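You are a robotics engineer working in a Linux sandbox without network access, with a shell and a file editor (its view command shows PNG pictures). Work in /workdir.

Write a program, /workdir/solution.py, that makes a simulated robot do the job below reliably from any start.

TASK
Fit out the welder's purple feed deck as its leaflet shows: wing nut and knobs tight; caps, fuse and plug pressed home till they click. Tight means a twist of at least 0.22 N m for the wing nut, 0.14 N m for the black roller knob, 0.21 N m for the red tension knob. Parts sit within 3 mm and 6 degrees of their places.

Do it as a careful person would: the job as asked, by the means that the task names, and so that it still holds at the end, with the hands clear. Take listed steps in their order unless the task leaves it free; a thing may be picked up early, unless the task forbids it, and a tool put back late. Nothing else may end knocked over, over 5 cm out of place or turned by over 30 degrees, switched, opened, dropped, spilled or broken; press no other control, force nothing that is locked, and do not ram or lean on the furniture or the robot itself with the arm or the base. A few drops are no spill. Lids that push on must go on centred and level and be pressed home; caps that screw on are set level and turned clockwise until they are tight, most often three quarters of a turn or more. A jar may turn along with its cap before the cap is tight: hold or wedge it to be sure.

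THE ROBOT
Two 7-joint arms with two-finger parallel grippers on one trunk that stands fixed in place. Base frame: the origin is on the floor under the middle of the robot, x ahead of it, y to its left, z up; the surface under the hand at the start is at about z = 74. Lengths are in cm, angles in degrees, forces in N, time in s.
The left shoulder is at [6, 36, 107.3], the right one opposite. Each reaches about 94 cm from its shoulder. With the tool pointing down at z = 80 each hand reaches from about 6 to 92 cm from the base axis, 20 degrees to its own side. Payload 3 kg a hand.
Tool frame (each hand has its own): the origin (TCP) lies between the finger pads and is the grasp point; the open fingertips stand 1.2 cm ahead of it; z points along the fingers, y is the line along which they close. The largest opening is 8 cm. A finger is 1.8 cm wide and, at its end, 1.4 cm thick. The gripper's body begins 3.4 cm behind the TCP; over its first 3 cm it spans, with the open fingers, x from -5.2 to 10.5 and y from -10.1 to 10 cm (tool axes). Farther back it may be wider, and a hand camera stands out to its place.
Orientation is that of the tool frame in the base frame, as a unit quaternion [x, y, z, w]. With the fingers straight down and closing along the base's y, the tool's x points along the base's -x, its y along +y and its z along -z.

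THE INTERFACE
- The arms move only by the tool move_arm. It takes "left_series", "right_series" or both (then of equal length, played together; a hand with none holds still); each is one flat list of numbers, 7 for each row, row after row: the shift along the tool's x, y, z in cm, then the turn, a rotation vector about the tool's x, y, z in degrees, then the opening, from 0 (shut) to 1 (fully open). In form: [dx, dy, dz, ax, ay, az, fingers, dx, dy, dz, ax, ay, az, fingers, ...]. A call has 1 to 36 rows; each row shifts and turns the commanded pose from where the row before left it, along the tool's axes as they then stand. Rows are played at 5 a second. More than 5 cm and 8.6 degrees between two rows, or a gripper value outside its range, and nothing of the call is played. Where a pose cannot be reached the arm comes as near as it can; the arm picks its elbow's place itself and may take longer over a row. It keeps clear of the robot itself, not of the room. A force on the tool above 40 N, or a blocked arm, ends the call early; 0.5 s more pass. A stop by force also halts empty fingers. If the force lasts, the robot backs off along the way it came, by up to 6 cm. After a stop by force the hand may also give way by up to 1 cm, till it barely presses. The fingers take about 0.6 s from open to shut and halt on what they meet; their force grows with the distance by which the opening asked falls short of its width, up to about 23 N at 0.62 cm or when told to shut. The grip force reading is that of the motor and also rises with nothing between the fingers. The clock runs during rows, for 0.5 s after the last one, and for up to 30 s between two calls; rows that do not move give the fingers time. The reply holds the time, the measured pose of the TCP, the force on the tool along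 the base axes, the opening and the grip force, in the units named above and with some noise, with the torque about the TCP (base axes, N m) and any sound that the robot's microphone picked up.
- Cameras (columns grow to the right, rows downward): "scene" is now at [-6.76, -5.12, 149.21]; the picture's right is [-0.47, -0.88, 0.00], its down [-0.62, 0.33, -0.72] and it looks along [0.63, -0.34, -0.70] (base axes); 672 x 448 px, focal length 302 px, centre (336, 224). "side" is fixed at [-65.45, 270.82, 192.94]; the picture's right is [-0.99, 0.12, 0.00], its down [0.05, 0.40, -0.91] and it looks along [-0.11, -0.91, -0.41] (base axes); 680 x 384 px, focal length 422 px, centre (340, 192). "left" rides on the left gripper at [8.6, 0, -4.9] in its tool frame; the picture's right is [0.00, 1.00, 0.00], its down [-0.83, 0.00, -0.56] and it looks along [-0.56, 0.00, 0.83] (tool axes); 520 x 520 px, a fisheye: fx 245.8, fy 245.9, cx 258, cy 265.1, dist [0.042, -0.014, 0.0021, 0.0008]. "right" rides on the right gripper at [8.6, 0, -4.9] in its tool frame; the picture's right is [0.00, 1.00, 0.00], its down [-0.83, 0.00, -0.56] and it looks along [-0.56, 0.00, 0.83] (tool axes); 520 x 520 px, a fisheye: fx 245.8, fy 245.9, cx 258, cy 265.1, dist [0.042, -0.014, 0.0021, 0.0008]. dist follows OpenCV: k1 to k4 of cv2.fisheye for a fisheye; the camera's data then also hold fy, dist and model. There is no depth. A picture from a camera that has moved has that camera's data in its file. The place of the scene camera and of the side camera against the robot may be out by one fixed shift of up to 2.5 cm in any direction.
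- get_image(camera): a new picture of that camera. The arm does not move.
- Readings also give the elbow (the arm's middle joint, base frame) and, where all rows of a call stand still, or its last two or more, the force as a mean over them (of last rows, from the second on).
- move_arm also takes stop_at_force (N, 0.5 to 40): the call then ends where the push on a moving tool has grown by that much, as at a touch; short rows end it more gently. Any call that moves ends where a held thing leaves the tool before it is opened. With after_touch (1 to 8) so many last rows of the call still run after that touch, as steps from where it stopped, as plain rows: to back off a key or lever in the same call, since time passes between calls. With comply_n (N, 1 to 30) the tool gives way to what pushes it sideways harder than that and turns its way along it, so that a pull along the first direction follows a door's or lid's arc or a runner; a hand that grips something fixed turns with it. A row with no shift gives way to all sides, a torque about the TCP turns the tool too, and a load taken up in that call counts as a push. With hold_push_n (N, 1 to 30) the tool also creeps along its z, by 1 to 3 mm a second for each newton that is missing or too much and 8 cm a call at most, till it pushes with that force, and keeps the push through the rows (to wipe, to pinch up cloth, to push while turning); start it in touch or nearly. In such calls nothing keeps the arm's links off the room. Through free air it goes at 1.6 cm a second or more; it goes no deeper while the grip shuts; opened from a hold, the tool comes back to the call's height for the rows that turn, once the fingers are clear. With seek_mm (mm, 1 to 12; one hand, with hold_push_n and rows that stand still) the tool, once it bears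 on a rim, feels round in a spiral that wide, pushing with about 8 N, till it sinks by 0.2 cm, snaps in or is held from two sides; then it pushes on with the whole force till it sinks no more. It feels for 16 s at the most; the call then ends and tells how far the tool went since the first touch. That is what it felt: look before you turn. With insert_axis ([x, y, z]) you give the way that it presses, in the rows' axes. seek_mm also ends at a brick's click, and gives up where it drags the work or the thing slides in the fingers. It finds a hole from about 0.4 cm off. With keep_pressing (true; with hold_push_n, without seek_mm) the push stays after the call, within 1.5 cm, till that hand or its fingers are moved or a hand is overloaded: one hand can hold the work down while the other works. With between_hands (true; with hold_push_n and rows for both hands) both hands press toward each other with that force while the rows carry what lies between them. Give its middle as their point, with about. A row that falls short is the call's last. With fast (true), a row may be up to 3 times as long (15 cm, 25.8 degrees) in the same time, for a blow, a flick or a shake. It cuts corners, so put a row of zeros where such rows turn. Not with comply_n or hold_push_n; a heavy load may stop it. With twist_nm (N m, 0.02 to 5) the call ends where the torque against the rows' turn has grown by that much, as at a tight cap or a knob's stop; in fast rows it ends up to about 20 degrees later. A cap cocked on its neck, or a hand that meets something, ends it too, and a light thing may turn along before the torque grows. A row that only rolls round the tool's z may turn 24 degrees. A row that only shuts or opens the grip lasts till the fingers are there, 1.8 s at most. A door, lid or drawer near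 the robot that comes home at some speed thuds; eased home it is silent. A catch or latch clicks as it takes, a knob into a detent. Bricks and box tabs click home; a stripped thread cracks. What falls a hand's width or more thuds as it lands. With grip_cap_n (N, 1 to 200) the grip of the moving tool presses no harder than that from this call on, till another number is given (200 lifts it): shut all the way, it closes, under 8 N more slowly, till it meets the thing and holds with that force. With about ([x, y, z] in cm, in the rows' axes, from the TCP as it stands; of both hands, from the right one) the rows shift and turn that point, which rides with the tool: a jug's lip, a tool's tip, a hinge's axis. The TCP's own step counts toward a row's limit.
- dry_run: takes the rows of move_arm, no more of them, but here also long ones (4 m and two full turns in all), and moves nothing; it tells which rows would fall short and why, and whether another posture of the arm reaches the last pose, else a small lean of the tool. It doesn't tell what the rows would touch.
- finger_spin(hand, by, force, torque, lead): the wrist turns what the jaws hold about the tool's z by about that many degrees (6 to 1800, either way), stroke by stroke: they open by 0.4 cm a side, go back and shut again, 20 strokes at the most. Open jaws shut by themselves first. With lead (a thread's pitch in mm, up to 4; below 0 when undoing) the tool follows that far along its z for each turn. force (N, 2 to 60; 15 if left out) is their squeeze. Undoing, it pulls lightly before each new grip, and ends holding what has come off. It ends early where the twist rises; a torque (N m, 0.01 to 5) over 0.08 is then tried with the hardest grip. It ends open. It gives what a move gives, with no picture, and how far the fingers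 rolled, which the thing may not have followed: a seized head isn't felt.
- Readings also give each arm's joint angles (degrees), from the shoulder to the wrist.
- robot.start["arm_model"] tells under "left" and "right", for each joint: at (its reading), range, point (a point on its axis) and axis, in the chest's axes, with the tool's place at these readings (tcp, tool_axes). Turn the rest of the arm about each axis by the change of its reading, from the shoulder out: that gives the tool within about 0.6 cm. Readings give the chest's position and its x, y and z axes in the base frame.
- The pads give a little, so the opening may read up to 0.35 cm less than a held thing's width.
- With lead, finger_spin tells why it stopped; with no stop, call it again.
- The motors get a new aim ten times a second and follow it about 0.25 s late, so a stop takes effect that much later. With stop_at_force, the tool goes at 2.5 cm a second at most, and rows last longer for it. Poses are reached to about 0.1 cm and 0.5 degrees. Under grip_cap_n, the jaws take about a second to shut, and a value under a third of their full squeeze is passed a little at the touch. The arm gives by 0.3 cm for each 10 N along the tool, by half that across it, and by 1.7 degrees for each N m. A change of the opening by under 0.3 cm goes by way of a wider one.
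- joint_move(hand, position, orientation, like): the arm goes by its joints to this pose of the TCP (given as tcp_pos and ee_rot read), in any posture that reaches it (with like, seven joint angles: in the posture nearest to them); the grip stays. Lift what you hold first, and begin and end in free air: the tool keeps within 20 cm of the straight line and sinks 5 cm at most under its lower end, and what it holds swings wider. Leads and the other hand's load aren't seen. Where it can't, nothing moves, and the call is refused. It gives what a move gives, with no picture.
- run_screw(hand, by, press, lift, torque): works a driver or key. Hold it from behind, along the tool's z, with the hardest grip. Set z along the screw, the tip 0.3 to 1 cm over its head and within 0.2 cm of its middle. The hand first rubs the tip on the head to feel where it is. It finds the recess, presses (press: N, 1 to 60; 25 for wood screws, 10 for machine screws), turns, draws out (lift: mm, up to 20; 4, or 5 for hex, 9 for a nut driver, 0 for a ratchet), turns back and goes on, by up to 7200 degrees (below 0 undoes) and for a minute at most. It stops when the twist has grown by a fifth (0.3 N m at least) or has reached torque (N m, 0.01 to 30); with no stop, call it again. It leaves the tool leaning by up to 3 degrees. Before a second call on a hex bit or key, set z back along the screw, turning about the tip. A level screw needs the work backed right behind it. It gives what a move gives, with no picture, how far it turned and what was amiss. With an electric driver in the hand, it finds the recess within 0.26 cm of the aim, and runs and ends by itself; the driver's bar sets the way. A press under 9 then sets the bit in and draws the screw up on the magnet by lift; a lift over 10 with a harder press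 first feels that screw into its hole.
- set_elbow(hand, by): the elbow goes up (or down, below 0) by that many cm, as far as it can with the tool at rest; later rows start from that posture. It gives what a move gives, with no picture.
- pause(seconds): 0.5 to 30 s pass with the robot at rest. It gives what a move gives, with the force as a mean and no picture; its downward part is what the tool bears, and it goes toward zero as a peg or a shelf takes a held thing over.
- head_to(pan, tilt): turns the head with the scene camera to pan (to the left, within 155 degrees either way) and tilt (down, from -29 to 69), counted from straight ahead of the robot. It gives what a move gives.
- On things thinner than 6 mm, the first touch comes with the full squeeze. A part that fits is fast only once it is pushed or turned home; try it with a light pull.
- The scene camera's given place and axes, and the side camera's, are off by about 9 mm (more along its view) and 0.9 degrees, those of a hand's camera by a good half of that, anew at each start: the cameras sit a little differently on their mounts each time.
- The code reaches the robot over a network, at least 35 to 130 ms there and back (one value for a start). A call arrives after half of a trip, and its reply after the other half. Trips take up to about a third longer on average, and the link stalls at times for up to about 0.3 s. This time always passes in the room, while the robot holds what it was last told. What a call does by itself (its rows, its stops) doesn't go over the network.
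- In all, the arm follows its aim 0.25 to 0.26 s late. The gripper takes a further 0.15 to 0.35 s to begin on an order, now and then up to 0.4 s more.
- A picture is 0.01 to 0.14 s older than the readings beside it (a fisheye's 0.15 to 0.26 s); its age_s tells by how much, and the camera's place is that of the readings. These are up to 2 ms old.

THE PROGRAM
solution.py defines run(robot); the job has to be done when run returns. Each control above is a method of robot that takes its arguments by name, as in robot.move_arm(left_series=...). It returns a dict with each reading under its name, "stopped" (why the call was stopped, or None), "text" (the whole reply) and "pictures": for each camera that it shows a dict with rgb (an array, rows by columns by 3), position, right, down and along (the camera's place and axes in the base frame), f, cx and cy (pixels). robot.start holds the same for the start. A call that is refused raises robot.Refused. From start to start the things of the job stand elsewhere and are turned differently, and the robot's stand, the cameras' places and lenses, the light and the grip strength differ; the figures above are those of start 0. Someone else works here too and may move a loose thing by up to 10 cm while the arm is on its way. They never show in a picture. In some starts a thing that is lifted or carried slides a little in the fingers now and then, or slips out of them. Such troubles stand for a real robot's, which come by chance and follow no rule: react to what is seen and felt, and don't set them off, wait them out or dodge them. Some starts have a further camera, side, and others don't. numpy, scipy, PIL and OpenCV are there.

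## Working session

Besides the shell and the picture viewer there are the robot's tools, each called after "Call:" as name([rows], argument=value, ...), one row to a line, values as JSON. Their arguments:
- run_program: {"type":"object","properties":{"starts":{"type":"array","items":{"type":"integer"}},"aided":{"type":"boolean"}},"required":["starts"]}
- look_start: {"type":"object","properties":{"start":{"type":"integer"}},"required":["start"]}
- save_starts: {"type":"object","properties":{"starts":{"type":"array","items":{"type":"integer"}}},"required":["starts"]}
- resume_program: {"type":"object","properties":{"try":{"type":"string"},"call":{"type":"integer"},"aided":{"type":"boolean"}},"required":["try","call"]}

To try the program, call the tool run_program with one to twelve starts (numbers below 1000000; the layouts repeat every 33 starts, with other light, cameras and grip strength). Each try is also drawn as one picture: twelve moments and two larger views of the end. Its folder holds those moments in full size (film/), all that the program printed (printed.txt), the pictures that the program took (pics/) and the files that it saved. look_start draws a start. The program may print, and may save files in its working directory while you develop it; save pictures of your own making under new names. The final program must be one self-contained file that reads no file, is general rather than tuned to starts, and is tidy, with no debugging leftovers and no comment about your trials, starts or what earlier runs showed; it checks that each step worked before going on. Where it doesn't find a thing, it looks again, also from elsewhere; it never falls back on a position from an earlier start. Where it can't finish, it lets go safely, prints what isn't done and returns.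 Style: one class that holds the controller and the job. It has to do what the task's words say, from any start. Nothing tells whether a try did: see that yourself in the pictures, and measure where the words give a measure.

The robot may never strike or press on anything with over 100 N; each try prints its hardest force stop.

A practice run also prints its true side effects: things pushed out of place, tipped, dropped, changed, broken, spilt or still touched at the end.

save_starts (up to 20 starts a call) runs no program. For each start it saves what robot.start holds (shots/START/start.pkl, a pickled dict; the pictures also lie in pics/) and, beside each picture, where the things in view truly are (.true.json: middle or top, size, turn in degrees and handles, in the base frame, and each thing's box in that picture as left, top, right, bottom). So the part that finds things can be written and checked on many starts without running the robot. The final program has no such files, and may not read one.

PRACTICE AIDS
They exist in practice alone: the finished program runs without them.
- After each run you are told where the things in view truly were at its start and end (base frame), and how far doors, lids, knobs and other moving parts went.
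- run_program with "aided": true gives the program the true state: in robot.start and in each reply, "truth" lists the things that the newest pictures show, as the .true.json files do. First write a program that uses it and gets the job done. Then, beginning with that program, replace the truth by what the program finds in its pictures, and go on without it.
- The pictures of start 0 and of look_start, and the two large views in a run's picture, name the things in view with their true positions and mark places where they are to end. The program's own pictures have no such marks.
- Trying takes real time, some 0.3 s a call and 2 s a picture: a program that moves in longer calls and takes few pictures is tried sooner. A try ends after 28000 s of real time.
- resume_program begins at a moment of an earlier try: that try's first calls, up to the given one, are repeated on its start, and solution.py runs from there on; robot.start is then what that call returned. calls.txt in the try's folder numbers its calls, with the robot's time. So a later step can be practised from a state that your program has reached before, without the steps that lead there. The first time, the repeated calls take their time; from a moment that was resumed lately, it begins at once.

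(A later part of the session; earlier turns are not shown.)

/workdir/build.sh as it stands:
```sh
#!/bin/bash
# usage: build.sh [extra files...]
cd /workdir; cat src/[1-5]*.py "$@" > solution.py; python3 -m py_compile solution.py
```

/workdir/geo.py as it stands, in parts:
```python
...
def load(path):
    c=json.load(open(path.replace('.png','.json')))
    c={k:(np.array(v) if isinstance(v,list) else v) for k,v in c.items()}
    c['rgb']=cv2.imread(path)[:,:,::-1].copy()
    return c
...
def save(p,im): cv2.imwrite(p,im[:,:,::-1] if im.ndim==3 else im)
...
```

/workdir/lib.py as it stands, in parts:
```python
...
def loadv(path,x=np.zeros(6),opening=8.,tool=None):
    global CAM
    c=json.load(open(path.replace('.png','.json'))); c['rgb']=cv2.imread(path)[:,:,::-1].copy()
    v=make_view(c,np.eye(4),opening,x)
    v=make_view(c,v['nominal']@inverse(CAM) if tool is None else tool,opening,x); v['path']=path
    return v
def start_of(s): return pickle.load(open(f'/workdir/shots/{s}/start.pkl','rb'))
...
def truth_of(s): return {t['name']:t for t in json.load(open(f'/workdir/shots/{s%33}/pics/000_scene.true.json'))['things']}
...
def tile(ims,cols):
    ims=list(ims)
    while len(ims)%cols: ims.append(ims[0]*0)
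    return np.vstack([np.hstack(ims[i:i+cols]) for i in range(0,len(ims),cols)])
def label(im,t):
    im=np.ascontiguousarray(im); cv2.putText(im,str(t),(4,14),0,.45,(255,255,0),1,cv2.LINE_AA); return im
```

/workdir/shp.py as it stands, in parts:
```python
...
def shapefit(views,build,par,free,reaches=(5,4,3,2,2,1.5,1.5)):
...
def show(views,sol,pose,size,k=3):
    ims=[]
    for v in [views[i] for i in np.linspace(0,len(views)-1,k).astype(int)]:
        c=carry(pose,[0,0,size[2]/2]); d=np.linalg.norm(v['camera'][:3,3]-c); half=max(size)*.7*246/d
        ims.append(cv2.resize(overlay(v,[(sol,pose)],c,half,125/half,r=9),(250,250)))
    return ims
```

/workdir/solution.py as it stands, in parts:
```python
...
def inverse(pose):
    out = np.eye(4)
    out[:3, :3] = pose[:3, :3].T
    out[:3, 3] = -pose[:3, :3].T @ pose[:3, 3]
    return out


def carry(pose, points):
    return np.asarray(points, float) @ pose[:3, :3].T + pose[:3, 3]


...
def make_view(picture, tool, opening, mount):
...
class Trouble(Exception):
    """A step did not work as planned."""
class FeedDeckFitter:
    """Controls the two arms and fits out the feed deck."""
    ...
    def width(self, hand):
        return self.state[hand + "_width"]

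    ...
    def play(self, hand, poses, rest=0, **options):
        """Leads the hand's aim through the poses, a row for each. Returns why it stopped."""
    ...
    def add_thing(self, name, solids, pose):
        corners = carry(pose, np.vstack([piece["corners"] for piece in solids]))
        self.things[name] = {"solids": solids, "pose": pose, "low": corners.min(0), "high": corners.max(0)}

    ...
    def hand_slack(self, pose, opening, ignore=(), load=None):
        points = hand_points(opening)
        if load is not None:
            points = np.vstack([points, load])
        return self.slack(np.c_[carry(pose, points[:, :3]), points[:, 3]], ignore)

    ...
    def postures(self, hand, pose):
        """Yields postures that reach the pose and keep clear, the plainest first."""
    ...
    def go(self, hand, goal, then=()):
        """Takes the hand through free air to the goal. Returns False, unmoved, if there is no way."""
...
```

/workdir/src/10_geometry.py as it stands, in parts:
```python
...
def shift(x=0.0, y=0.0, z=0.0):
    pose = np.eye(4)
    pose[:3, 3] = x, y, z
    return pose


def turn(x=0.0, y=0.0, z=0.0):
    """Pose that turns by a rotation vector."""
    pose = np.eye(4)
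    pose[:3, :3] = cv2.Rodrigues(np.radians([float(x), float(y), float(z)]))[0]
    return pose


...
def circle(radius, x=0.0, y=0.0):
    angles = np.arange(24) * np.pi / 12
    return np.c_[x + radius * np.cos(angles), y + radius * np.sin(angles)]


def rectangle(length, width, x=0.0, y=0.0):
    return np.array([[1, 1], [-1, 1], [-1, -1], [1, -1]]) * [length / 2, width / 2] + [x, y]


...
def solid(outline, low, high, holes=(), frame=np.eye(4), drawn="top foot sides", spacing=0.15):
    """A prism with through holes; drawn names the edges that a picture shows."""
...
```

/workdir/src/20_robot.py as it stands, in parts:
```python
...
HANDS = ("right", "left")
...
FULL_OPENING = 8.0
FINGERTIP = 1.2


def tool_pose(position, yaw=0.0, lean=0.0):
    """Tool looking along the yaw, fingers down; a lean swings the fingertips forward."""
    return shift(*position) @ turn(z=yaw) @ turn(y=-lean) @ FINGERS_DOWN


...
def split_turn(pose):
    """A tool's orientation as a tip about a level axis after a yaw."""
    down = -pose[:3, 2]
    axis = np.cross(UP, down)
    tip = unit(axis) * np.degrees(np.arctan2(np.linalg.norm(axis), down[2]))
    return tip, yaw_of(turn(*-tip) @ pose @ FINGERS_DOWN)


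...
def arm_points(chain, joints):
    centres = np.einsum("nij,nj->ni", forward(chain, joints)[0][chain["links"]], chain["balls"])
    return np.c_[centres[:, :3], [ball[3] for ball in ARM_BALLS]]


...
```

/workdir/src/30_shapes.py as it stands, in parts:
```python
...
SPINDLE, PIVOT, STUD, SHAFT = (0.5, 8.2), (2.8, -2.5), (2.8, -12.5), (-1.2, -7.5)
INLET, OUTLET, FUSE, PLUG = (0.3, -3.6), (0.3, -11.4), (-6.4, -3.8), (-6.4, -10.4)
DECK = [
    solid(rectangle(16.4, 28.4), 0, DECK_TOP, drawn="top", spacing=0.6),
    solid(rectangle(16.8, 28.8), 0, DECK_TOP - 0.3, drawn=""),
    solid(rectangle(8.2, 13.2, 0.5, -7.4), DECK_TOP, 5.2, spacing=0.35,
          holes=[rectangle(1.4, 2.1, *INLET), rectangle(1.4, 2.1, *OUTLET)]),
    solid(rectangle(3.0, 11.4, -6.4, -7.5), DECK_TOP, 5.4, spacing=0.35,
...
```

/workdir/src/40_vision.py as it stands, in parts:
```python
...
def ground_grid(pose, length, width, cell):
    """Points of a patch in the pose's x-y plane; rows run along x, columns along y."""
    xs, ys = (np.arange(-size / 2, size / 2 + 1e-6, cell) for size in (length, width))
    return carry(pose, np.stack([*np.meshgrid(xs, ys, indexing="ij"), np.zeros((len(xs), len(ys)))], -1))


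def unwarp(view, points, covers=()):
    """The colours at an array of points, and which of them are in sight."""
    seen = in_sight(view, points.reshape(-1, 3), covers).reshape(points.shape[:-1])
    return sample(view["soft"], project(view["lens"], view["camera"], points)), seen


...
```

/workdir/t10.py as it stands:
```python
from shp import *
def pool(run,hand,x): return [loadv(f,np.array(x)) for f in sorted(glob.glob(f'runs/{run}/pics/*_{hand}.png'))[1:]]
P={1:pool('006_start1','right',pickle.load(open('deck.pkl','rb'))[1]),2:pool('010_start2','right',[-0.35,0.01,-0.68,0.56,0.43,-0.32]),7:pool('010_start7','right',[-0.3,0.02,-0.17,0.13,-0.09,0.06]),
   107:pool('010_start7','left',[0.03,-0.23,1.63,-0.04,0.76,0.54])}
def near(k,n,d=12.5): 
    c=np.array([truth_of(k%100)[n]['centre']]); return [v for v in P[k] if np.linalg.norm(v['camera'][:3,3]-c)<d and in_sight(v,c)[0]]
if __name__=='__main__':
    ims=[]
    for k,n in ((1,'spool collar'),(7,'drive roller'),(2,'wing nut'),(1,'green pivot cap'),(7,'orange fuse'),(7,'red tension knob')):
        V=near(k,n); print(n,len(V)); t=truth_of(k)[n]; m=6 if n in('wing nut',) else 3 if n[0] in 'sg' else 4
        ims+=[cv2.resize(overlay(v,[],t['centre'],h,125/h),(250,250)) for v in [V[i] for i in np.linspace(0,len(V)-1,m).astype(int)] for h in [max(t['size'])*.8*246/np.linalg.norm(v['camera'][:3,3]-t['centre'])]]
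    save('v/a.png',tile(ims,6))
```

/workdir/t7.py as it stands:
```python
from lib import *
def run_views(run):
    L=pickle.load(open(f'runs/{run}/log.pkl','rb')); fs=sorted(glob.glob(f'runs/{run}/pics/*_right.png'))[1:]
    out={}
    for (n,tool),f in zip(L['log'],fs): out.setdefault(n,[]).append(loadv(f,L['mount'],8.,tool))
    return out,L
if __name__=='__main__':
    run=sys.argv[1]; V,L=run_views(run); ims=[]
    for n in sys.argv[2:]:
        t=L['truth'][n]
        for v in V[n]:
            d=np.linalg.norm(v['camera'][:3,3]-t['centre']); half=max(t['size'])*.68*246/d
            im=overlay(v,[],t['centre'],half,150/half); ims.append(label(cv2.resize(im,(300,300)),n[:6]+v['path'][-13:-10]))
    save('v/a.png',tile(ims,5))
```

View /workdir/v/a.png

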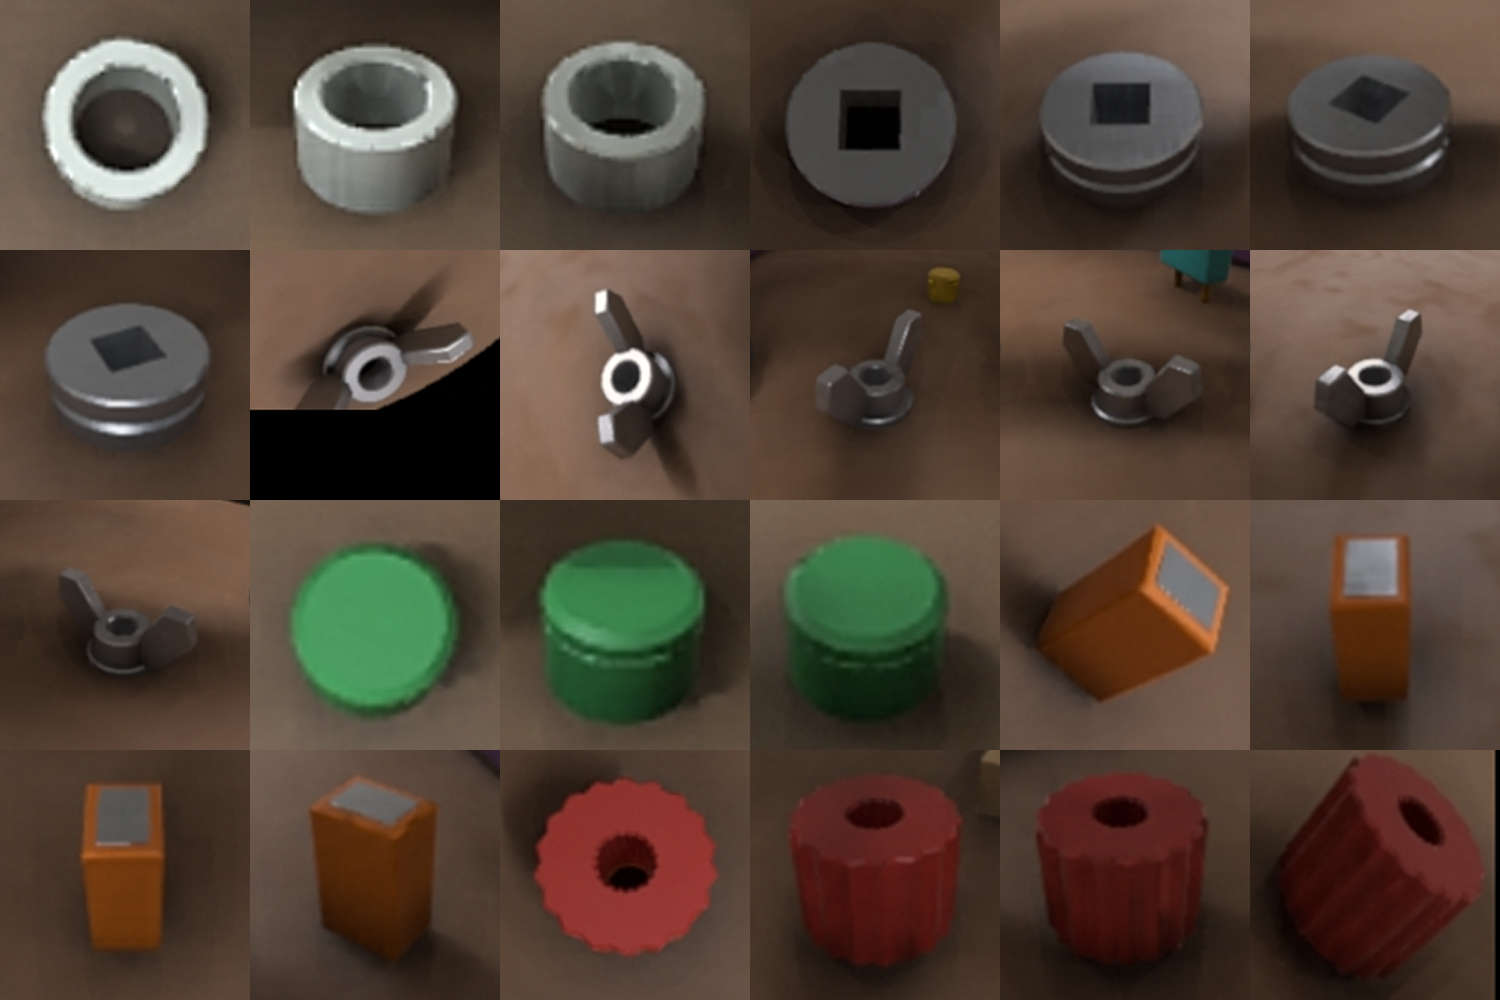

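```bash
cd /workdir && cat > t11.py <<'EOF'
from t10 import *
ims=[]
def do(k,n,build,fixed=(),d=12.5,m=2,V=None,**par):
    t=truth_of(k%100)[n]; p=dict(X=t['centre'][0],Y=t['centre'][1],Z=t['foot_top_z'][0],yaw=t['yaw']); p.update(par); print(n,t['centre'],t['yaw']); V=V or near(k,n,d)
    sol,pose=shapefit(V,build,p,[k for k in p if k not in ('Z',)+fixed]); ims.extend(show(V,sol,pose,t['size'] if m<3 or 'wing' in n else (15,15,4),m)); return V,sol,pose
ring=lambda g:[solid(circle(g.r),0,g.h,[circle(g.q)])]
do(1,'spool collar',ring,('yaw',),m=1,r=1.2,h=1.4,q=.8)
do(7,'drive roller',lambda g:[solid(circle(g.r),0,g.h,[rectangle(g.q,g.q)])],m=1,r=1.5,h=1.2,q=1.1)
do(1,'green pivot cap',lambda g:[solid(circle(g.r),0,g.h)],('yaw',),m=1,r=.85,h=1.2)
do(7,'orange fuse',lambda g:[solid(rectangle(g.l,g.w),0,g.h),solid(rectangle(g.a,g.b),g.h,g.h+.01,drawn='top')],m=1,l=1.6,w=1.2,h=2.7,a=1.2,b=.8)
kn=lambda g:[solid(circle(g.r),g.z0,g.h,[circle(g.q)])]
do(7,'red tension knob',kn,('yaw',),m=1,r=1.35,h=2.6,q=.4,z0=.5)
from t7 import run_views
do(0,'black roller knob',kn,('yaw',),V=run_views('009_start0')[0]['black roller knob'],m=1,r=1.26,h=1.8,q=.33,z0=.5)
def wing(g):
    o=np.array([[g.x0,g.z0],[g.x1,g.z1],[g.x2,g.z2],[g.x3,g.z3],[g.x4,g.z4],[g.x0,g.z5]])
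    return [solid(circle(g.fr),0,g.fh,drawn='top'),solid(circle(g.r),g.fh,g.h,[circle(g.q)],drawn='top sides')]+[solid(o,-g.t,g.t,frame=turn(z=a)@turn(x=90)) for a in(0,180)]
V,sol,pose=do(2,'wing nut',wing,('x0',),m=6,fr=1.05,fh=.15,r=.78,h=1.1,q=.4,t=.2,x0=.75,z0=.3,x1=1.6,z1=.7,x2=2.3,z2=1.7,x3=2.1,z3=2.4,x4=1.5,z4=2.3,z5=1.1)
do(107,'brake washer',ring,('yaw',),d=22,m=1,r=2,h=.4,q=.8)
do(107,'spool washer',ring,('yaw',),d=22,m=1,r=1.8,h=.4,q=.8)
F=shift(z=4.9)@turn(x=90)
do(107,'blue wire spool',lambda g:[solid(circle(g.r),a,b,[circle(g.q)],frame=F) for a,b in((-g.h,-g.h+g.t),(g.h-g.t,g.h))]+[solid(circle(g.w),-g.h+g.t,g.h-g.t,frame=F,drawn='sides')]+[solid(circle(g.a),-g.h-.01,g.h+.01,[circle(g.b)],frame=F,drawn='top foot') ,solid(circle(g.b),-g.h-.011,g.h+.011,[circle(g.q)],frame=F,drawn='foot')],d=30,m=4,r=4.9,h=2.2,t=.3,q=.8,w=4.2,a=4.0,b=1.9)
import geo
c=[geo.load(v['path']) for v in P[107] if v['path'][-12:-9] in('153','137')]
v=[v for v in P[107] if v['path'][-12:-9]=='153'][0]
for z in (74.6,75.3): 
    im=unwarp(v,ground_grid(shift(59.3-2,4.5,z),20,20,.04))[0][::-1,::-1]; im=np.ascontiguousarray(im[:500,:500]).astype(np.uint8)
    for k in range(0,500,25): im[k,::3]=im[::3,k]=(0,255,255) if k==250 else (255,255,255)
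    ims.append(im)
save('v/a.png',np.vstack([tile(ims[:-2],6),np.hstack(ims[-2:]+[ims[-1]*0])]))
EOF
rm v/a.png; python3 t11.py
```

```text
spool collar [50.6, -5.9, 74.7] -174.0
n 353 / 363 res [0.196 0.366 0.688] {'X': 50.57, 'Y': -5.88, 'r': 1.19, 'h': 1.34, 'q': 0.79}
drive roller [42.5, -17.5, 74.6] 156.0
n 588 / 657 res [0.408 0.785 1.227] {'X': 42.51, 'Y': -17.58, 'yaw': 155.8, 'r': 1.49, 'h': 1.18, 'q': 1.07}
green pivot cap [47.2, -24.1, 74.6] -40.0
n 200 / 201 res [0.23  0.424 0.696] {'X': 47.1, 'Y': -24.07, 'r': 0.84, 'h': 1.16}
orange fuse [46.4, -38.3, 75.3] 123.0
n 1425 / 1555 res [0.508 0.885 1.287] {'X': 46.4, 'Y': -38.31, 'yaw': 122.77, 'l': 1.59, 'w': 1.19, 'h': 2.72, 'a': 1.21, 'b': 0.81}
red tension knob [54.1, -44.9, 75.3] -102.0
n 975 / 1054 res [0.488 0.922 1.356] {'X': 54.04, 'Y': -44.87, 'r': 1.37, 'h': 2.58, 'q': 0.43, 'z0': 0.51}
black roller knob [50.9, -49.0, 74.9] -81.0
n 477 / 526 res [0.462 0.848 1.245] {'X': 50.89, 'Y': -49.02, 'r': 1.27, 'h': 1.8, 'q': 0.31, 'z0': 0.56}
wing nut [53.2, -19.0, 75.2] -101.0
n 2617 / 2888 res [0.49  0.854 1.203] {'X': 53.21, 'Y': -19.03, 'yaw': -100.36, 'fr': 1.08, 'fh': 0.27, 'r': 0.83, 'h': 1.14, 'q': 0.44, 't': 0.24, 'z0': 0.19, 'x1': 1.46, 'z1': 0.48, 'x2': 2.28, 'z2': 1.58, 'x3': 2.1, 'z3': 2.36, 'x4': 1.41, 'z4': 2.34, 'z5': 1.16}
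brake washer [52.8, 8.1, 75.5] -89.0
n 752 / 790 res [0.531 0.942 1.369] {'X': 52.8, 'Y': 8.15, 'r': 1.97, 'h': 0.39, 'q': 0.81}
spool washer [53.3, 2.2, 75.5] -90.0
n 789 / 886 res [0.577 0.972 1.306] {'X': 53.3, 'Y': 2.19, 'r': 1.77, 'h': 0.37, 'q': 0.8}
blue wire spool [59.3, 4.5, 79.5] -90.0
n 4413 / 4947 res [0.498 0.923 1.345] {'X': 59.31, 'Y': 4.52, 'yaw': -89.7, 'r': 4.99, 'h': 2.19, 't': 0.28, 'q': 0.86, 'w': 4.25, 'a': 4.02, 'b': 2.0}
```

View /workdir/v/a.png

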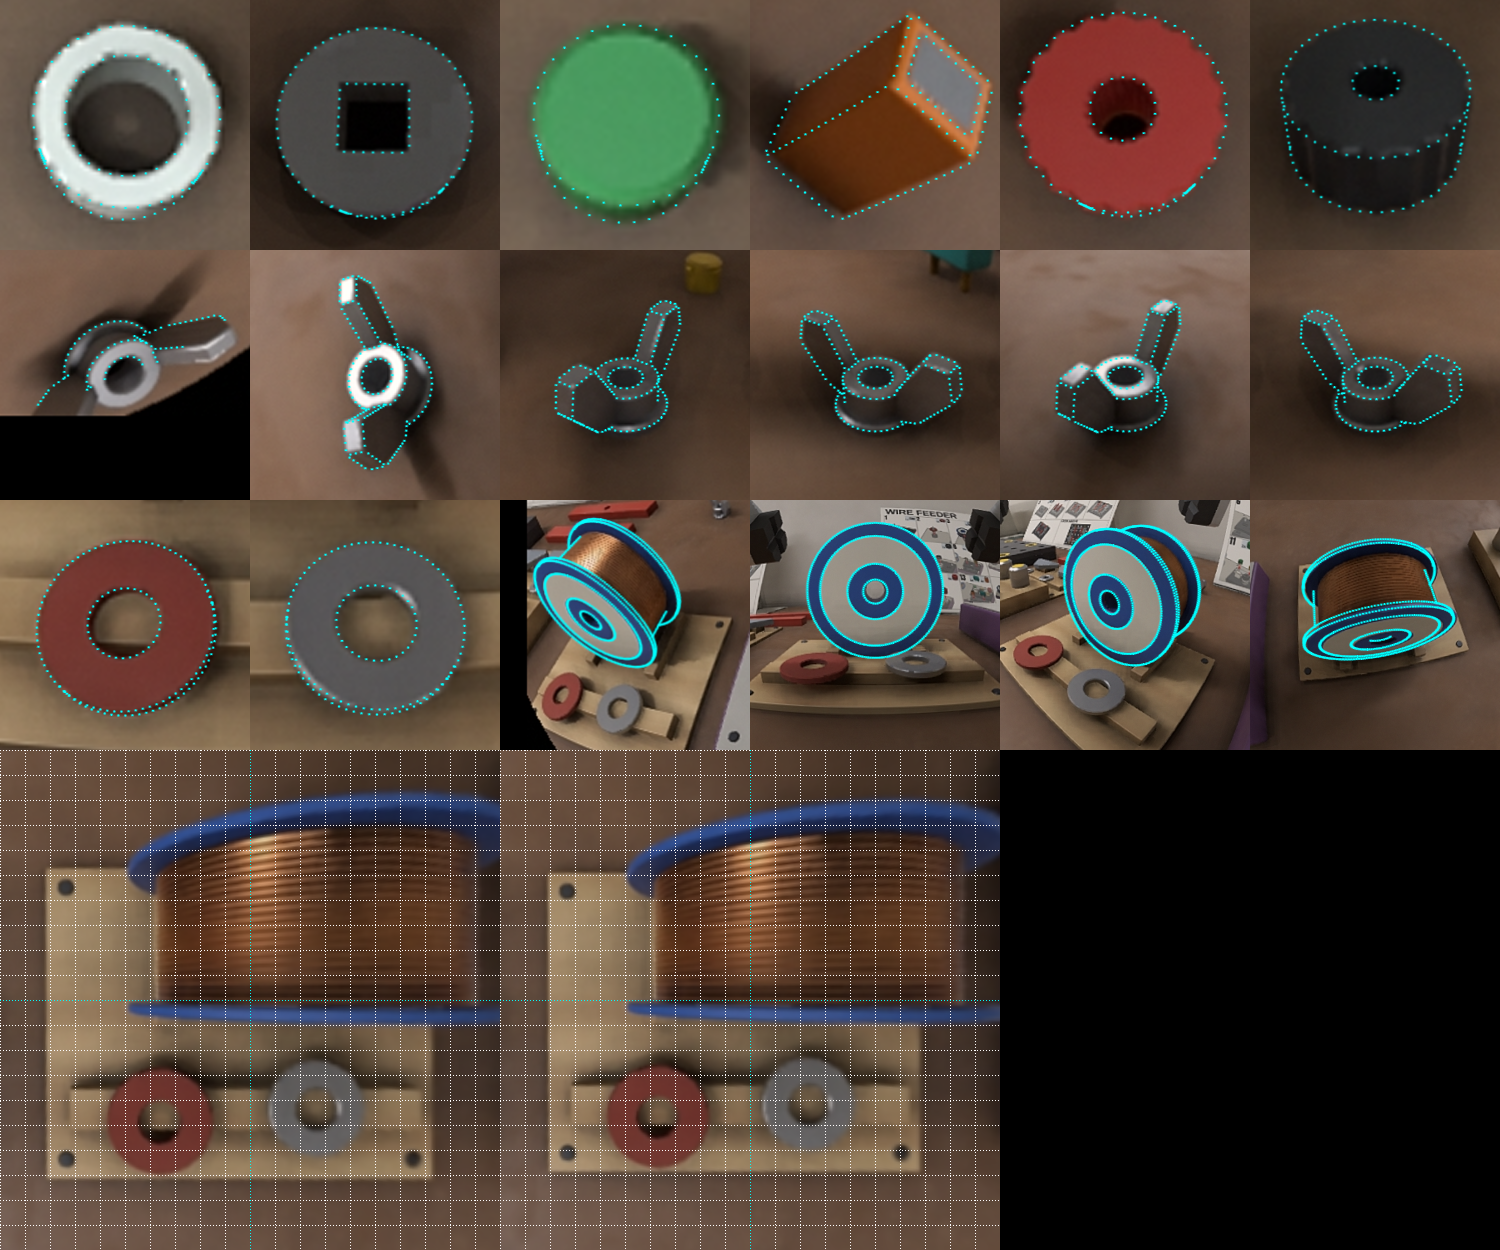

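```bash
cd /workdir && cat >> src/30_shapes.py <<'EOF'

CRADLE = [
    solid(rectangle(12.4, 15.5), 0, 0.6, drawn="top", spacing=0.4),
    solid(rectangle(1.8, 13.5, -3.4, 0.0), 0.6, 1.3, spacing=0.4),
    *(solid(rectangle(6.0, 0.8, 2.9, y), 0.6, 1.4, drawn="") for y in (-3.7, 2.9)),
    *(solid(circle(0.3, x, y), 0.55, 0.65, drawn="top") for x in (-5.4, 5.4) for y in (-6.95, 6.95))]


def ring(radius, height, bore, low=0.0, **options):
    return solid(circle(radius), low, height, [circle(bore)], **options)


def grip(width, tips, yaw=0.0, x=0.0, y=0.0):
    """A way to hold a part: the fingertips stand tips above its foot, and close across the yaw."""
    return {"width": width, "tips": tips, "yaw": yaw, "at": (x, y)}


def part(solids, period, grips, place, seat, entry, fixing="loose", yaw=0.0, torque=0.0):
    """A part looks the same after a turn by period (0: round). Going onto the deck at place, its foot
    meets the post or socket at the height entry and ends at the height seat."""
    corners = np.vstack([piece["corners"] for piece in solids])
    return {"solids": solids, "period": period, "grips": grips, "fixing": fixing, "torque": torque,
            "seat": shift(*place, seat) @ turn(z=yaw), "travel": entry - seat, "corners": corners,
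            "height": corners[:, 2].max(), "radius": np.hypot(*corners[:, :2].T).max()}


WING = [[0.75, 0.2], [1.46, 0.48], [2.28, 1.58], [2.1, 2.36], [1.41, 2.34], [0.75, 1.16]]
GUIDE = [solid(rectangle(2.0, 1.3), 0, 3.3), solid(circle(0.3), -1.68, 1.68, frame=shift(z=2.68) @ turn(y=90))]
GUIDE_GRIPS = [grip(1.3, 2.1, x=x) for x in (0.0, 0.55, -0.55)]
PIN = (1.6, -7.5)

PARTS = {
    "brake washer": part([ring(1.98, 0.4, 0.8)], 0, [grip(4.0, -0.3), grip(4.0, 0.07)], SPINDLE, 5.8, 12.2),
    "spool": part([ring(5.0, 0.28, 0.85, spacing=0.3), ring(5.0, 4.4, 0.85, low=4.12, spacing=0.3),
                   solid(circle(4.25), 0.28, 4.12, drawn="sides"),
                   *(ring(radius, 4.41, 0.85, low=-0.01, drawn="top foot", spacing=0.3) for radius in (4.0, 2.0))],
                  0, [], SPINDLE, 6.2, 12.2),
    "spool washer": part([ring(1.78, 0.38, 0.8)], 0, [grip(3.6, -0.3), grip(3.6, 0.07)], SPINDLE, 10.6, 12.2),
    "collar": part([ring(1.2, 1.36, 0.8)], 0, [grip(2.4, 0.25)], SPINDLE, 11.0, 12.2),
    "wing nut": part([solid(circle(1.08), 0, 0.27, drawn="top"), ring(0.83, 1.14, 0.44, low=0.27, drawn="top sides"),
                      *(solid(WING, -0.24, 0.24, frame=turn(z=angle) @ turn(x=90)) for angle in (0, 180))],
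                     180, [grip(1.66, 0.35)], SPINDLE, 12.4, 13.2, "screw", torque=0.22),
    "drive roller": part([solid(circle(1.5), 0, 1.18, [rectangle(1.07, 1.07)])], 90,
                         [grip(3.0, 0.15, yaw) for yaw in range(0, 90, 15)], SHAFT, 5.9, 7.0),
    "black knob": part([ring(1.27, 1.8, 0.32, low=0.55), solid(circle(0.7), 0, 0.55, drawn="")], 0,
                       [grip(2.6, 0.45)], SHAFT, 7.1, 7.8, "screw", torque=0.14),
    "inlet guide": part(GUIDE, 180, GUIDE_GRIPS, INLET, 4.0, 5.2, yaw=90),
    "outlet guide": part(GUIDE, 180, GUIDE_GRIPS, OUTLET, 4.0, 5.2, yaw=90),
    "pressure arm": part([solid(rectangle(12.2, 2.0), 0, 1.0, [circle(0.54, -5.0), circle(0.44, 5.0)], spacing=0.25),
                          solid(rectangle(2.38, 1.12, 0, -1.54), 0, 1.0),
                          solid(circle(0.4, 0, -1.2), 1.0, 2.65, drawn="top sides")], 360,
                         [grip(0.8, 1.15, yaw, y=-1.2) for yaw in (90, 270)], (2.8, -7.5), 5.2, 7.0, yaw=-90),
    "idler bearing": part([ring(1.2, 0.79, 0.43), ring(0.99, 0.8, 0.64, low=0.78, drawn="top")], 0,
                          [grip(2.4, 0.1)], PIN, 6.2, 7.9),
    "green cap": part([solid(circle(0.85), 0, 1.2)], 0, [grip(1.7, 0.25)], PIVOT, 6.2, 7.0, "click"),
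    "yellow cap": part([solid(circle(0.7), 0, 1.2)], 0, [grip(1.4, 0.25)], PIN, 7.0, 7.9, "click"),
    "red knob": part([ring(1.37, 2.6, 0.43, low=0.5), solid(circle(0.8), 0, 0.5, drawn="")], 0,
                     [grip(2.8, 1.3)], STUD, 6.2, 6.9, "screw", torque=0.21),
    "fuse": part([solid(rectangle(1.6, 1.2), 0, 2.7), solid(rectangle(1.2, 0.8), 2.7, 2.71, drawn="top")], 180,
                 [grip(1.2, 1.55), grip(1.6, 1.55, 90)], FUSE, 4.0, 5.4, "click", yaw=90),
    "plug": part([solid(rectangle(3.16, 1.33), 1.3, 3.54),
                  *(solid(circle(0.17, x), 0, 1.3, drawn="foot sides") for x in (-0.95, 0.95))], 180,
                 [grip(1.4, 1.9), grip(3.2, 1.9, 90)], PLUG, 4.1, 5.4, "click", yaw=90)}
EOF
cat > src/60_handling.py <<'EOF'

    # ---- Looking ----

    def look(self, hand):
        self.play(hand, [], rest=1)
        picture = self.robot.get_image(camera=hand)["pictures"][hand]
        return make_view(picture, self.pose(hand), self.width(hand), self.mount[hand])

    def covers(self, name, reach=25.0):
        """The other things near this one, which may hide it."""
        middle = self.things[name]["pose"][:3, 3]
        return [(thing["solids"], thing["pose"]) for other, thing in self.things.items()
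                if other not in (name, "table", "wall") and
                np.linalg.norm(np.clip(middle, thing["low"], thing["high"]) - middle) < reach]

    def load(self, hand):
        """Points, in the tool's frame, of what the hand holds."""
        if self.held[hand] is None:
            return None
        points = carry(self.held[hand]["seat"], PARTS[self.held[hand]["name"]]["corners"])
        return np.c_[points, np.full(len(points), 0.05)]

    # ---- Choosing how to hold a part ----

    def in_reach(self, hand, pose):
        return next(self.postures(hand, pose), None) is not None

    def grasp_options(self, name):
        """All ways to take the part where it stands, the most upright first."""
        spec, pose = PARTS[name], self.things[name]["pose"]
        options = []
        for hold, lean in itertools.product(spec["grips"], LEANS):
            height = hold["tips"] + FINGERTIP * np.cos(np.radians(lean)) + 0.9 * abs(np.sin(np.radians(lean)))
            for yaw in np.arange(0, 360, min(spec["period"], 180) or 15) if len(spec["grips"]) != 2 or spec["period"] != 360 else [0]:
                tool = pose @ tool_pose((*hold["at"], height), hold["yaw"] + yaw, lean)
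                cost = abs(lean) + 5 * (lean > 0) + 6 * spec["grips"].index(hold) * (spec["period"] != 90) \
                    + abs(split_turn(tool)[1]) / 30
                options.append({"name": name, "tool": tool, "seat": inverse(tool) @ pose, "width": hold["width"],
                                "lean": lean, "cost": cost})
        return sorted(options, key=lambda option: option["cost"])

    def can_take(self, hand, grasp):
        """Whether the hand gets round the part and away with it; notes the opening that it needs."""
        tool, ignore = grasp["tool"], (grasp["name"], "table", "cradle")
        if np.linalg.norm(tool[:3, 3] - 20 * tool[:3, 2] - self.chain[hand]["points"][0]) > 81:
            return False
        way = [tool, *(tool @ shift(z=-back) for back in (1, 2.5, HOVER)), shift(z=1.5) @ tool, shift(z=LIFT) @ tool]
        for spare, need in ((1.2, 0.4), (0.6, 0.15)):
            grasp["opening"] = grasp["width"] + spare
            if all(self.hand_slack(pose, grasp["opening"], ignore) >= need and
                   self.hand_slack(pose, grasp["opening"], ignore[:1]) >= 0 for pose in way):
                grasp["cost"] += 8 * (need < 0.4)
                return self.in_reach(hand, tool) and self.in_reach(hand, way[3])
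        return False

    def seatings(self, hand, grasp):
        """Ways to bring the held part to its place: the tool's pose with the part seated, and how far
        above that the fingers have to let go. The lowest and roomiest first."""
        spec = PARTS[grasp["name"]]
        seat = self.things["deck"]["pose"] @ spec["seat"]
        found = []
        for yaw in np.arange(0, 360, 30 if spec["fixing"] == "screw" else spec["period"] or 15):
            tool = seat @ turn(z=yaw) @ inverse(grasp["seat"])
            short, room = spec["travel"] + 0.4, 0.0
            for lower in np.r_[np.arange(spec["travel"] + 0.2, 0.05, -0.25), 0.0]:
                slack = self.hand_slack(shift(z=lower) @ tool, grasp["width"] + 0.5, (grasp["name"],))
                if slack < 0.06:
                    break
                short, room = lower, slack
            if short <= spec["travel"] - 0.5:
                found.append({"tool": tool, "short": short, "yaw": yaw,
                              "cost": short * 4 - 3 * min(room, 0.6) + abs(split_turn(tool)[1] - 10) / 60})
        for seating in sorted(found, key=lambda seating: seating["cost"]):
            if self.in_reach(hand, shift(z=seating["short"]) @ seating["tool"]):
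                yield seating

    def choose_grasp(self, name):
        """A grasp from which the part goes straight onto the deck, or else one that fetches it."""
        options, spec = self.grasp_options(name), PARTS[name]
        best = None
        for grasp in options:
            if grasp["lean"] and spec["fixing"] != "loose" or abs(grasp["lean"]) > 35 or best and grasp["cost"] > best["cost"]:
                continue
            if self.can_take("right", grasp):
                seating = next(self.seatings("right", grasp), None)
                if seating is not None:
                    grasp["cost"] += 10 * min(seating["short"], 1.0)
                    if best is None or grasp["cost"] < best["cost"]:
                        best = dict(grasp, hand="right", direct=True)
        if best is not None:
            return best
        for grasp in self.grasp_options(name):
            for hand in HANDS:
                if self.can_take(hand, grasp):
                    return dict(grasp, hand=hand, direct=False)
        raise Trouble(f"no hand gets at the {name}")
EOF
python3 - <<'EOF'
s=open('/workdir/src/20_robot.py').read()
s=s.replace("FINGERTIP = 1.2\n","FINGERTIP = 1.2\nHOVER = 4.0\nLIFT = 3.0\nLEANS = (0, *(sign * lean for lean in (12, 22, 32, 42, 52) for sign in (-1, 1)))\n")
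open('/workdir/src/20_robot.py','w').write(s)
EOF
sed -i 's/\[1-5\]/[1-8]/' build.sh
cat > exp/world.py <<'EOF'

    NAMES={'brake washer':'brake washer','blue wire spool':'spool','spool washer':'spool washer','spool collar':'collar','drive roller':'drive roller','inlet guide':'inlet guide','outlet guide':'outlet guide','pressure arm':'pressure arm','idler bearing':'idler bearing','wing nut':'wing nut','black roller knob':'black knob','yellow bearing cap':'yellow cap','green pivot cap':'green cap','red tension knob':'red knob','orange fuse':'fuse','polarity plug':'plug'}
    def true_world(j,deck,truth,leaf=18):
        j.add_thing('deck',DECK,deck)
        j.add_thing('table',[solid(rectangle(90,250,13,0),-5,0,drawn='')],deck)
        j.add_thing('wall',[solid(rectangle(300,20,0,-48.4),-74,150,drawn='')],deck)
        j.add_thing('leaflet',[solid([[leaf,0],[46,0],[46,28],[leaf+19,28]],-70,25,frame=turn(x=90),drawn='')],deck)
        j.add_thing('cradle',CRADLE,deck@shift(-3.3,25.9))
        j.add_thing('jig',[solid(rectangle(40,60,0,66.5),0,6,drawn='')],deck)
        j.add_thing('block',[solid(rectangle(3,5.5,-7.5,-31.5),0,2,drawn='')],deck)
        j.hub={'right':carry(deck,[-14,-4,24]),'left':carry(deck,[-14,36,26])}
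        for t in truth:
            if t['name'] not in j.NAMES: continue
            n=j.NAMES[t['name']]; p=shift(*t['centre'][:2],t['foot_top_z'][0])@turn(z=t['yaw'])
            if n=='spool' and t['tilt']>45: p=shift(*t['centre'])@turn(y=-90)@shift(z=-2.2)
            if n=='pressure arm': p=p@shift(y=.55)
            j.add_thing(n,PARTS[n]['solids'],p)
EOF
cat > t12.py <<'EOF'
from lib import *
import solution as S, types
for s in map(int,sys.argv[1:]):
    st=dict(start_of(s)); j=S.FeedDeckFitter(types.SimpleNamespace(start=st)); T=truth_of(s)
    deck=shift(*(np.array(T['blue wire spool']['centre'][:2])+[.4,-25.5]),74); j.true_world(deck,T.values())
    def park(h,p):
        j.state=dict(j.state); q=next(j.postures(h,tool_pose(p))); j.state[h+'_joint angles']=list(q); j.state[h+'_tcp_pos']=p
    j.arm_slack=lambda hand,joints,pose: j.slack(arm_points(j.chain[hand],joints))
    out=[]; t=time.time()
    for n,spec in PARTS.items():
        if n!='spool':
            try:
                g=j.choose_grasp(n); z=next(j.seatings('right',g))['short'] if g['direct'] else 0
                out.append(f"{n[:3]}:{g['hand'][0]}{'' if g['direct'] else '*'}{g['lean'] or ''}"+(f"/{z:.1f}" if z else ''))
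            except S.Trouble: out.append(f"{n[:3]}:NONE{j.things[n]['pose'][:2,3]-deck[:2,3]}")
        j.add_thing(n,spec['solids'],deck@spec['seat'])
    print(s,' '.join(out),round(time.time()-t))
EOF
./build.sh exp/world.py; python3 t12.py $(seq 0 32)
```

```text
0 bra:NONE[-6.5 29.5] spo:r/0.5 col:r win:r dri:r bla:r inl:r out:r pre:r idl:r/0.9 gre:r yel:r*-12 red:NONE[-11.8 -31.6] fus:NONE[ 13.1 -34.2] plu:NONE[ 26.8 -23.1] 6
1 bra:NONE[-6.5 29.5] spo:r/0.5 col:r win:r dri:r bla:NONE[ 26.8 -22.5] inl:NONE[ 14.4 -19.4] out:r pre:r idl:r/0.9 gre:r yel:r red:r fus:r*32 plu:r*22 6
2 bra:NONE[-6.5 29.5] spo:r/0.5 col:NONE[14.5  7. ] win:r dri:r-12 bla:r*-22 inl:NONE[  1.5 -17.2] out:r-32 pre:NONE[-13.22  -30.179] idl:r/0.9 gre:r yel:r red:r fus:r plu:r 8
3 bra:NONE[-6.5 29.5] spo:r/0.5 col:r-22 win:NONE[ 8.1 21.7] dri:r bla:r inl:r out:NONE[ 20.2 -29. ] pre:r idl:r/0.9 gre:r yel:r red:r*22 fus:r plu:r 9
4 bra:NONE[-6.5 29.5] spo:r/0.5 col:r win:NONE[16.4 16.9] dri:r bla:r inl:r out:NONE[16.  -7.4] pre:NONE[ 21.732 -32.002] idl:r-32/0.4 gre:r*12 yel:r red:r fus:r plu:r 7
5 bra:NONE[-6.5 29.5] spo:r/0.5 col:r win:r dri:r bla:r inl:r-12 out:r*-52 pre:r idl:r-12/0.9 gre:r yel:r red:r fus:NONE[ 27.3 -19.2] plu:r 7
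6 bra:NONE[-6.5 29.5] spo:r/0.5 col:NONE[20.6 25.7] win:NONE[ 8.1 33.6] dri:r bla:r inl:r out:NONE[ 22.2 -27.8] pre:r idl:r/0.9 gre:r yel:NONE[ 20.4 -19.7] red:r fus:r plu:r 6
7 bra:NONE[-6.9 29.1] spo:r/0.5 col:r win:NONE[18.8 25.5] dri:r bla:r inl:NONE[ 15.9 -24.6] out:NONE[ 23.3 -35.7] pre:r idl:r/0.9 gre:r yel:NONE[  5.3 -37.1] red:r fus:r plu:r 6
8 bra:NONE[-6.5 29.5] spo:r/0.5 col:r win:NONE[13. -3.] dri:r bla:r*-22 inl:NONE[ 17.2 -32.9] out:r pre:NONE[  3.966 -30.533] idl:r-32/0.4 gre:r*-12 yel:r red:r fus:NONE[ 12.2 -34.7] plu:r 5
9 bra:NONE[-6.5 29.5] spo:r/0.5 col:r win:NONE[13.6 24.3] dri:r bla:r inl:NONE[12.1 10.8] out:NONE[ 27.2 -20.4] pre:r idl:r/0.9 gre:NONE[ 34.6 -19.7] yel:r red:r fus:r plu:r 8
10 bra:NONE[-6.5 29.6] spo:r/0.5 col:r win:r dri:r bla:r inl:r32/0.7 out:r pre:r idl:r-12/0.9 gre:r yel:NONE[ -4.2 -32.9] red:r*-12 fus:r*12 plu:NONE[ 24.  -24.3] 7
11 bra:NONE[-6.5 29.5] spo:r/0.5 col:r win:r*-12 dri:r bla:r inl:r out:NONE[ 12.9 -29.6] pre:r idl:NONE[ 24.3 -24.3] gre:r yel:r red:NONE[ 22.  -14.5] fus:r plu:r 5
12 bra:NONE[-6.5 29.5] spo:r/0.3 col:r win:NONE[16.1 24. ] dri:r-12 bla:r inl:NONE[ -7.  -34.3] out:NONE[ 17.8 -23.9] pre:r idl:NONE[17.6  2.8] gre:r*22 yel:r red:r fus:r plu:r 5
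13 bra:NONE[-6.5 29.5] spo:r/0.5 col:r win:r dri:r bla:r inl:r out:r-12 pre:NONE[  4.577 -30.67 ] idl:NONE[ -8.8 -35.7] gre:r yel:r red:r fus:r plu:r 6
14 bra:NONE[-6.5 29.5] spo:r/0.5 col:r win:NONE[12.6 32.8] dri:r bla:r inl:NONE[ 13.6 -34.3] out:NONE[  2. -33.] pre:r idl:NONE[ 20. -29.] gre:r yel:r red:r fus:r plu:r 6
15 bra:NONE[-6.5 29.5] spo:r/0.3 col:r win:r dri:r bla:r inl:r out:NONE[  0.3 -33.7] pre:r idl:NONE[ 17.9 -12.7] gre:r yel:r red:r fus:NONE[ 21.1 -21.6] plu:r 5
16 bra:NONE[-6.5 29.5] spo:r/0.5 col:r win:l*-12 dri:r bla:r inl:r out:r pre:r idl:NONE[12.5 13.1] gre:NONE[ 14.8 -34.5] yel:NONE[13.2 -4.3] red:r fus:NONE[ 20.4 -22.7] plu:r*-12 5
17 bra:NONE[-6.5 29.5] spo:r/0.5 col:NONE[17.8  0.3] win:r dri:r bla:r inl:r out:r pre:r idl:r/0.9 gre:NONE[  5.1 -35.5] yel:NONE[ 19.7 -25.5] red:r fus:r plu:r 5
18 bra:NONE[-6.5 29.5] spo:r/0.5 col:r win:r dri:r bla:r inl:NONE[ 32.8 -24.2] out:r pre:r idl:r/0.9 gre:r yel:r red:r*22 fus:r plu:r 7
19 bra:NONE[-6.5 29.5] spo:r/0.3 col:r22 win:NONE[11.  26.1] dri:r bla:r inl:NONE[-13.9 -33.4] out:r pre:r idl:r/0.9 gre:r yel:r red:r fus:NONE[ 18.6 -31.6] plu:r 6
20 bra:NONE[-6.7 29.6] spo:r/0.5 col:r win:r dri:r bla:r inl:NONE[ 14.7 -15.7] out:r pre:NONE[ 24.754 -21.467] idl:r-12/0.9 gre:NONE[ 18.8 -16.8] yel:NONE[16.8 -2.3] red:r*-22 fus:r plu:NONE[ 22.3 -31.5] 6
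21 bra:NONE[-6.5 29.5] spo:r/0.5 col:r win:r*-12 dri:NONE[  3.7 -35.3] bla:r inl:r out:r pre:r idl:NONE[ 28.2 -28.7] gre:r yel:r red:r fus:NONE[ 24.8 -21.7] plu:r 6
22 bra:NONE[-6.4 29.5] spo:r/0.5 col:r-12 win:r dri:r bla:r inl:r*-52 out:r pre:NONE[ 25.686 -30.758] idl:r-12/0.9 gre:r yel:r*-12 red:r fus:r plu:r 8
23 bra:NONE[-6.5 29.5] spo:r/0.5 col:r win:NONE[ 9.8 31.3] dri:r bla:r inl:r out:r pre:NONE[ 22.287 -28.397] idl:NONE[  2.4 -35.5] gre:r yel:r red:r fus:r plu:r 5
24 bra:NONE[-6.5 29.5] spo:r/0.5 col:r win:r dri:r-12 bla:r inl:NONE[ 19.1 -11. ] out:r pre:r idl:r/0.9 gre:NONE[ 18.9 -15.4] yel:r red:r*12 fus:r plu:r 7
25 bra:NONE[-6.5 29.5] spo:r/0.5 col:r-12 win:NONE[13.5  1.2] dri:r bla:r inl:r out:r pre:r idl:r/0.9 gre:r yel:r red:r fus:r plu:r 8
26 bra:r*-52 spo:r/0.5 col:r win:NONE[14.8  4.1] dri:r bla:NONE[ 29.  -24.9] inl:r32/0.4 out:r pre:r idl:r-12/0.9 gre:NONE[ 17.4 -24.8] yel:NONE[ 34.  -23.1] red:r fus:r*12 plu:r 6
27 bra:NONE[-6.5 29.5] spo:r/0.5 col:r win:r dri:r bla:NONE[ 32.5 -26.5] inl:r out:r pre:r idl:r-12/0.9 gre:r yel:r red:r fus:r plu:NONE[ 24.6 -32.5] 7
28 bra:NONE[-6.5 29.5] spo:r/0.5 col:r win:NONE[16.9  7.2] dri:r bla:r*-12 inl:r out:r pre:NONE[  2.142 -29.796] idl:r12/0.9 gre:r*12 yel:r*-22 red:r fus:NONE[ -9.8 -29. ] plu:r 9
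29 bra:NONE[-6.5 29.5] spo:r/0.5 col:r win:NONE[13.1 16.3] dri:NONE[13.1 -8.7] bla:NONE[  6.9 -35.9] inl:r out:r pre:r idl:NONE[13.6  8.5] gre:r yel:r red:r fus:r*22 plu:r 6
30 bra:NONE[-6.5 29.5] spo:r/0.5 col:r-12 win:NONE[19.6 22.6] dri:r bla:r inl:NONE[  4.1 -35.1] out:NONE[ 10.8 -35.2] pre:r idl:r/0.9 gre:r yel:r red:r fus:r plu:r 6
31 bra:NONE[-6.5 29.5] spo:r/0.5 col:r win:r dri:r bla:r inl:r out:r pre:r idl:NONE[-15.8 -37.3] gre:r yel:r red:r fus:NONE[  1.8 -35.1] plu:r 6
32 bra:NONE[-6.5 29.5] spo:r/0.5 col:r win:NONE[ 7.7 32.7] dri:r bla:r inl:r out:NONE[ -4.4 -29.4] pre:r idl:r/0.9 gre:NONE[ 25.8 -26.9] yel:r red:r fus:r plu:r 7
```

```bash
cd /workdir && python3 -c "
from lib import *
ims=[label(cv2.imread(f'runs/009_start0/pics/{n}_right.png')[::-1,::-1,::-1][60:],n) for n in ('134','140')]
s=cv2.imread('shots/31/pics/000_side.png')[:,:,::-1]; ims.append(cv2.resize(s[20:250,200:460],(520,460),interpolation=cv2.INTER_CUBIC))
for k in (7,31,20):
    v=loadv(f'shots/{k}/pics/000_right.png'); d=np.array(truth_of(k)['blue wire spool']['centre'][:2])+[.4,-25.5]
    im,seen=unwarp(v,ground_grid(shift(d[0]+5,d[1]-10,74),92,104,.2)); im=np.ascontiguousarray((im*(.4+.6*seen[...,None]))[::-1,::-1][:460,:520]).astype(np.uint8)
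    im[::4,260+int(28.5*5)]=(0,255,255); im[230+25-90,::4]=(0,255,255); ims.append(label(im,k))
save('v/a.png',tile(ims,3))"
```

```text
(no output)
```

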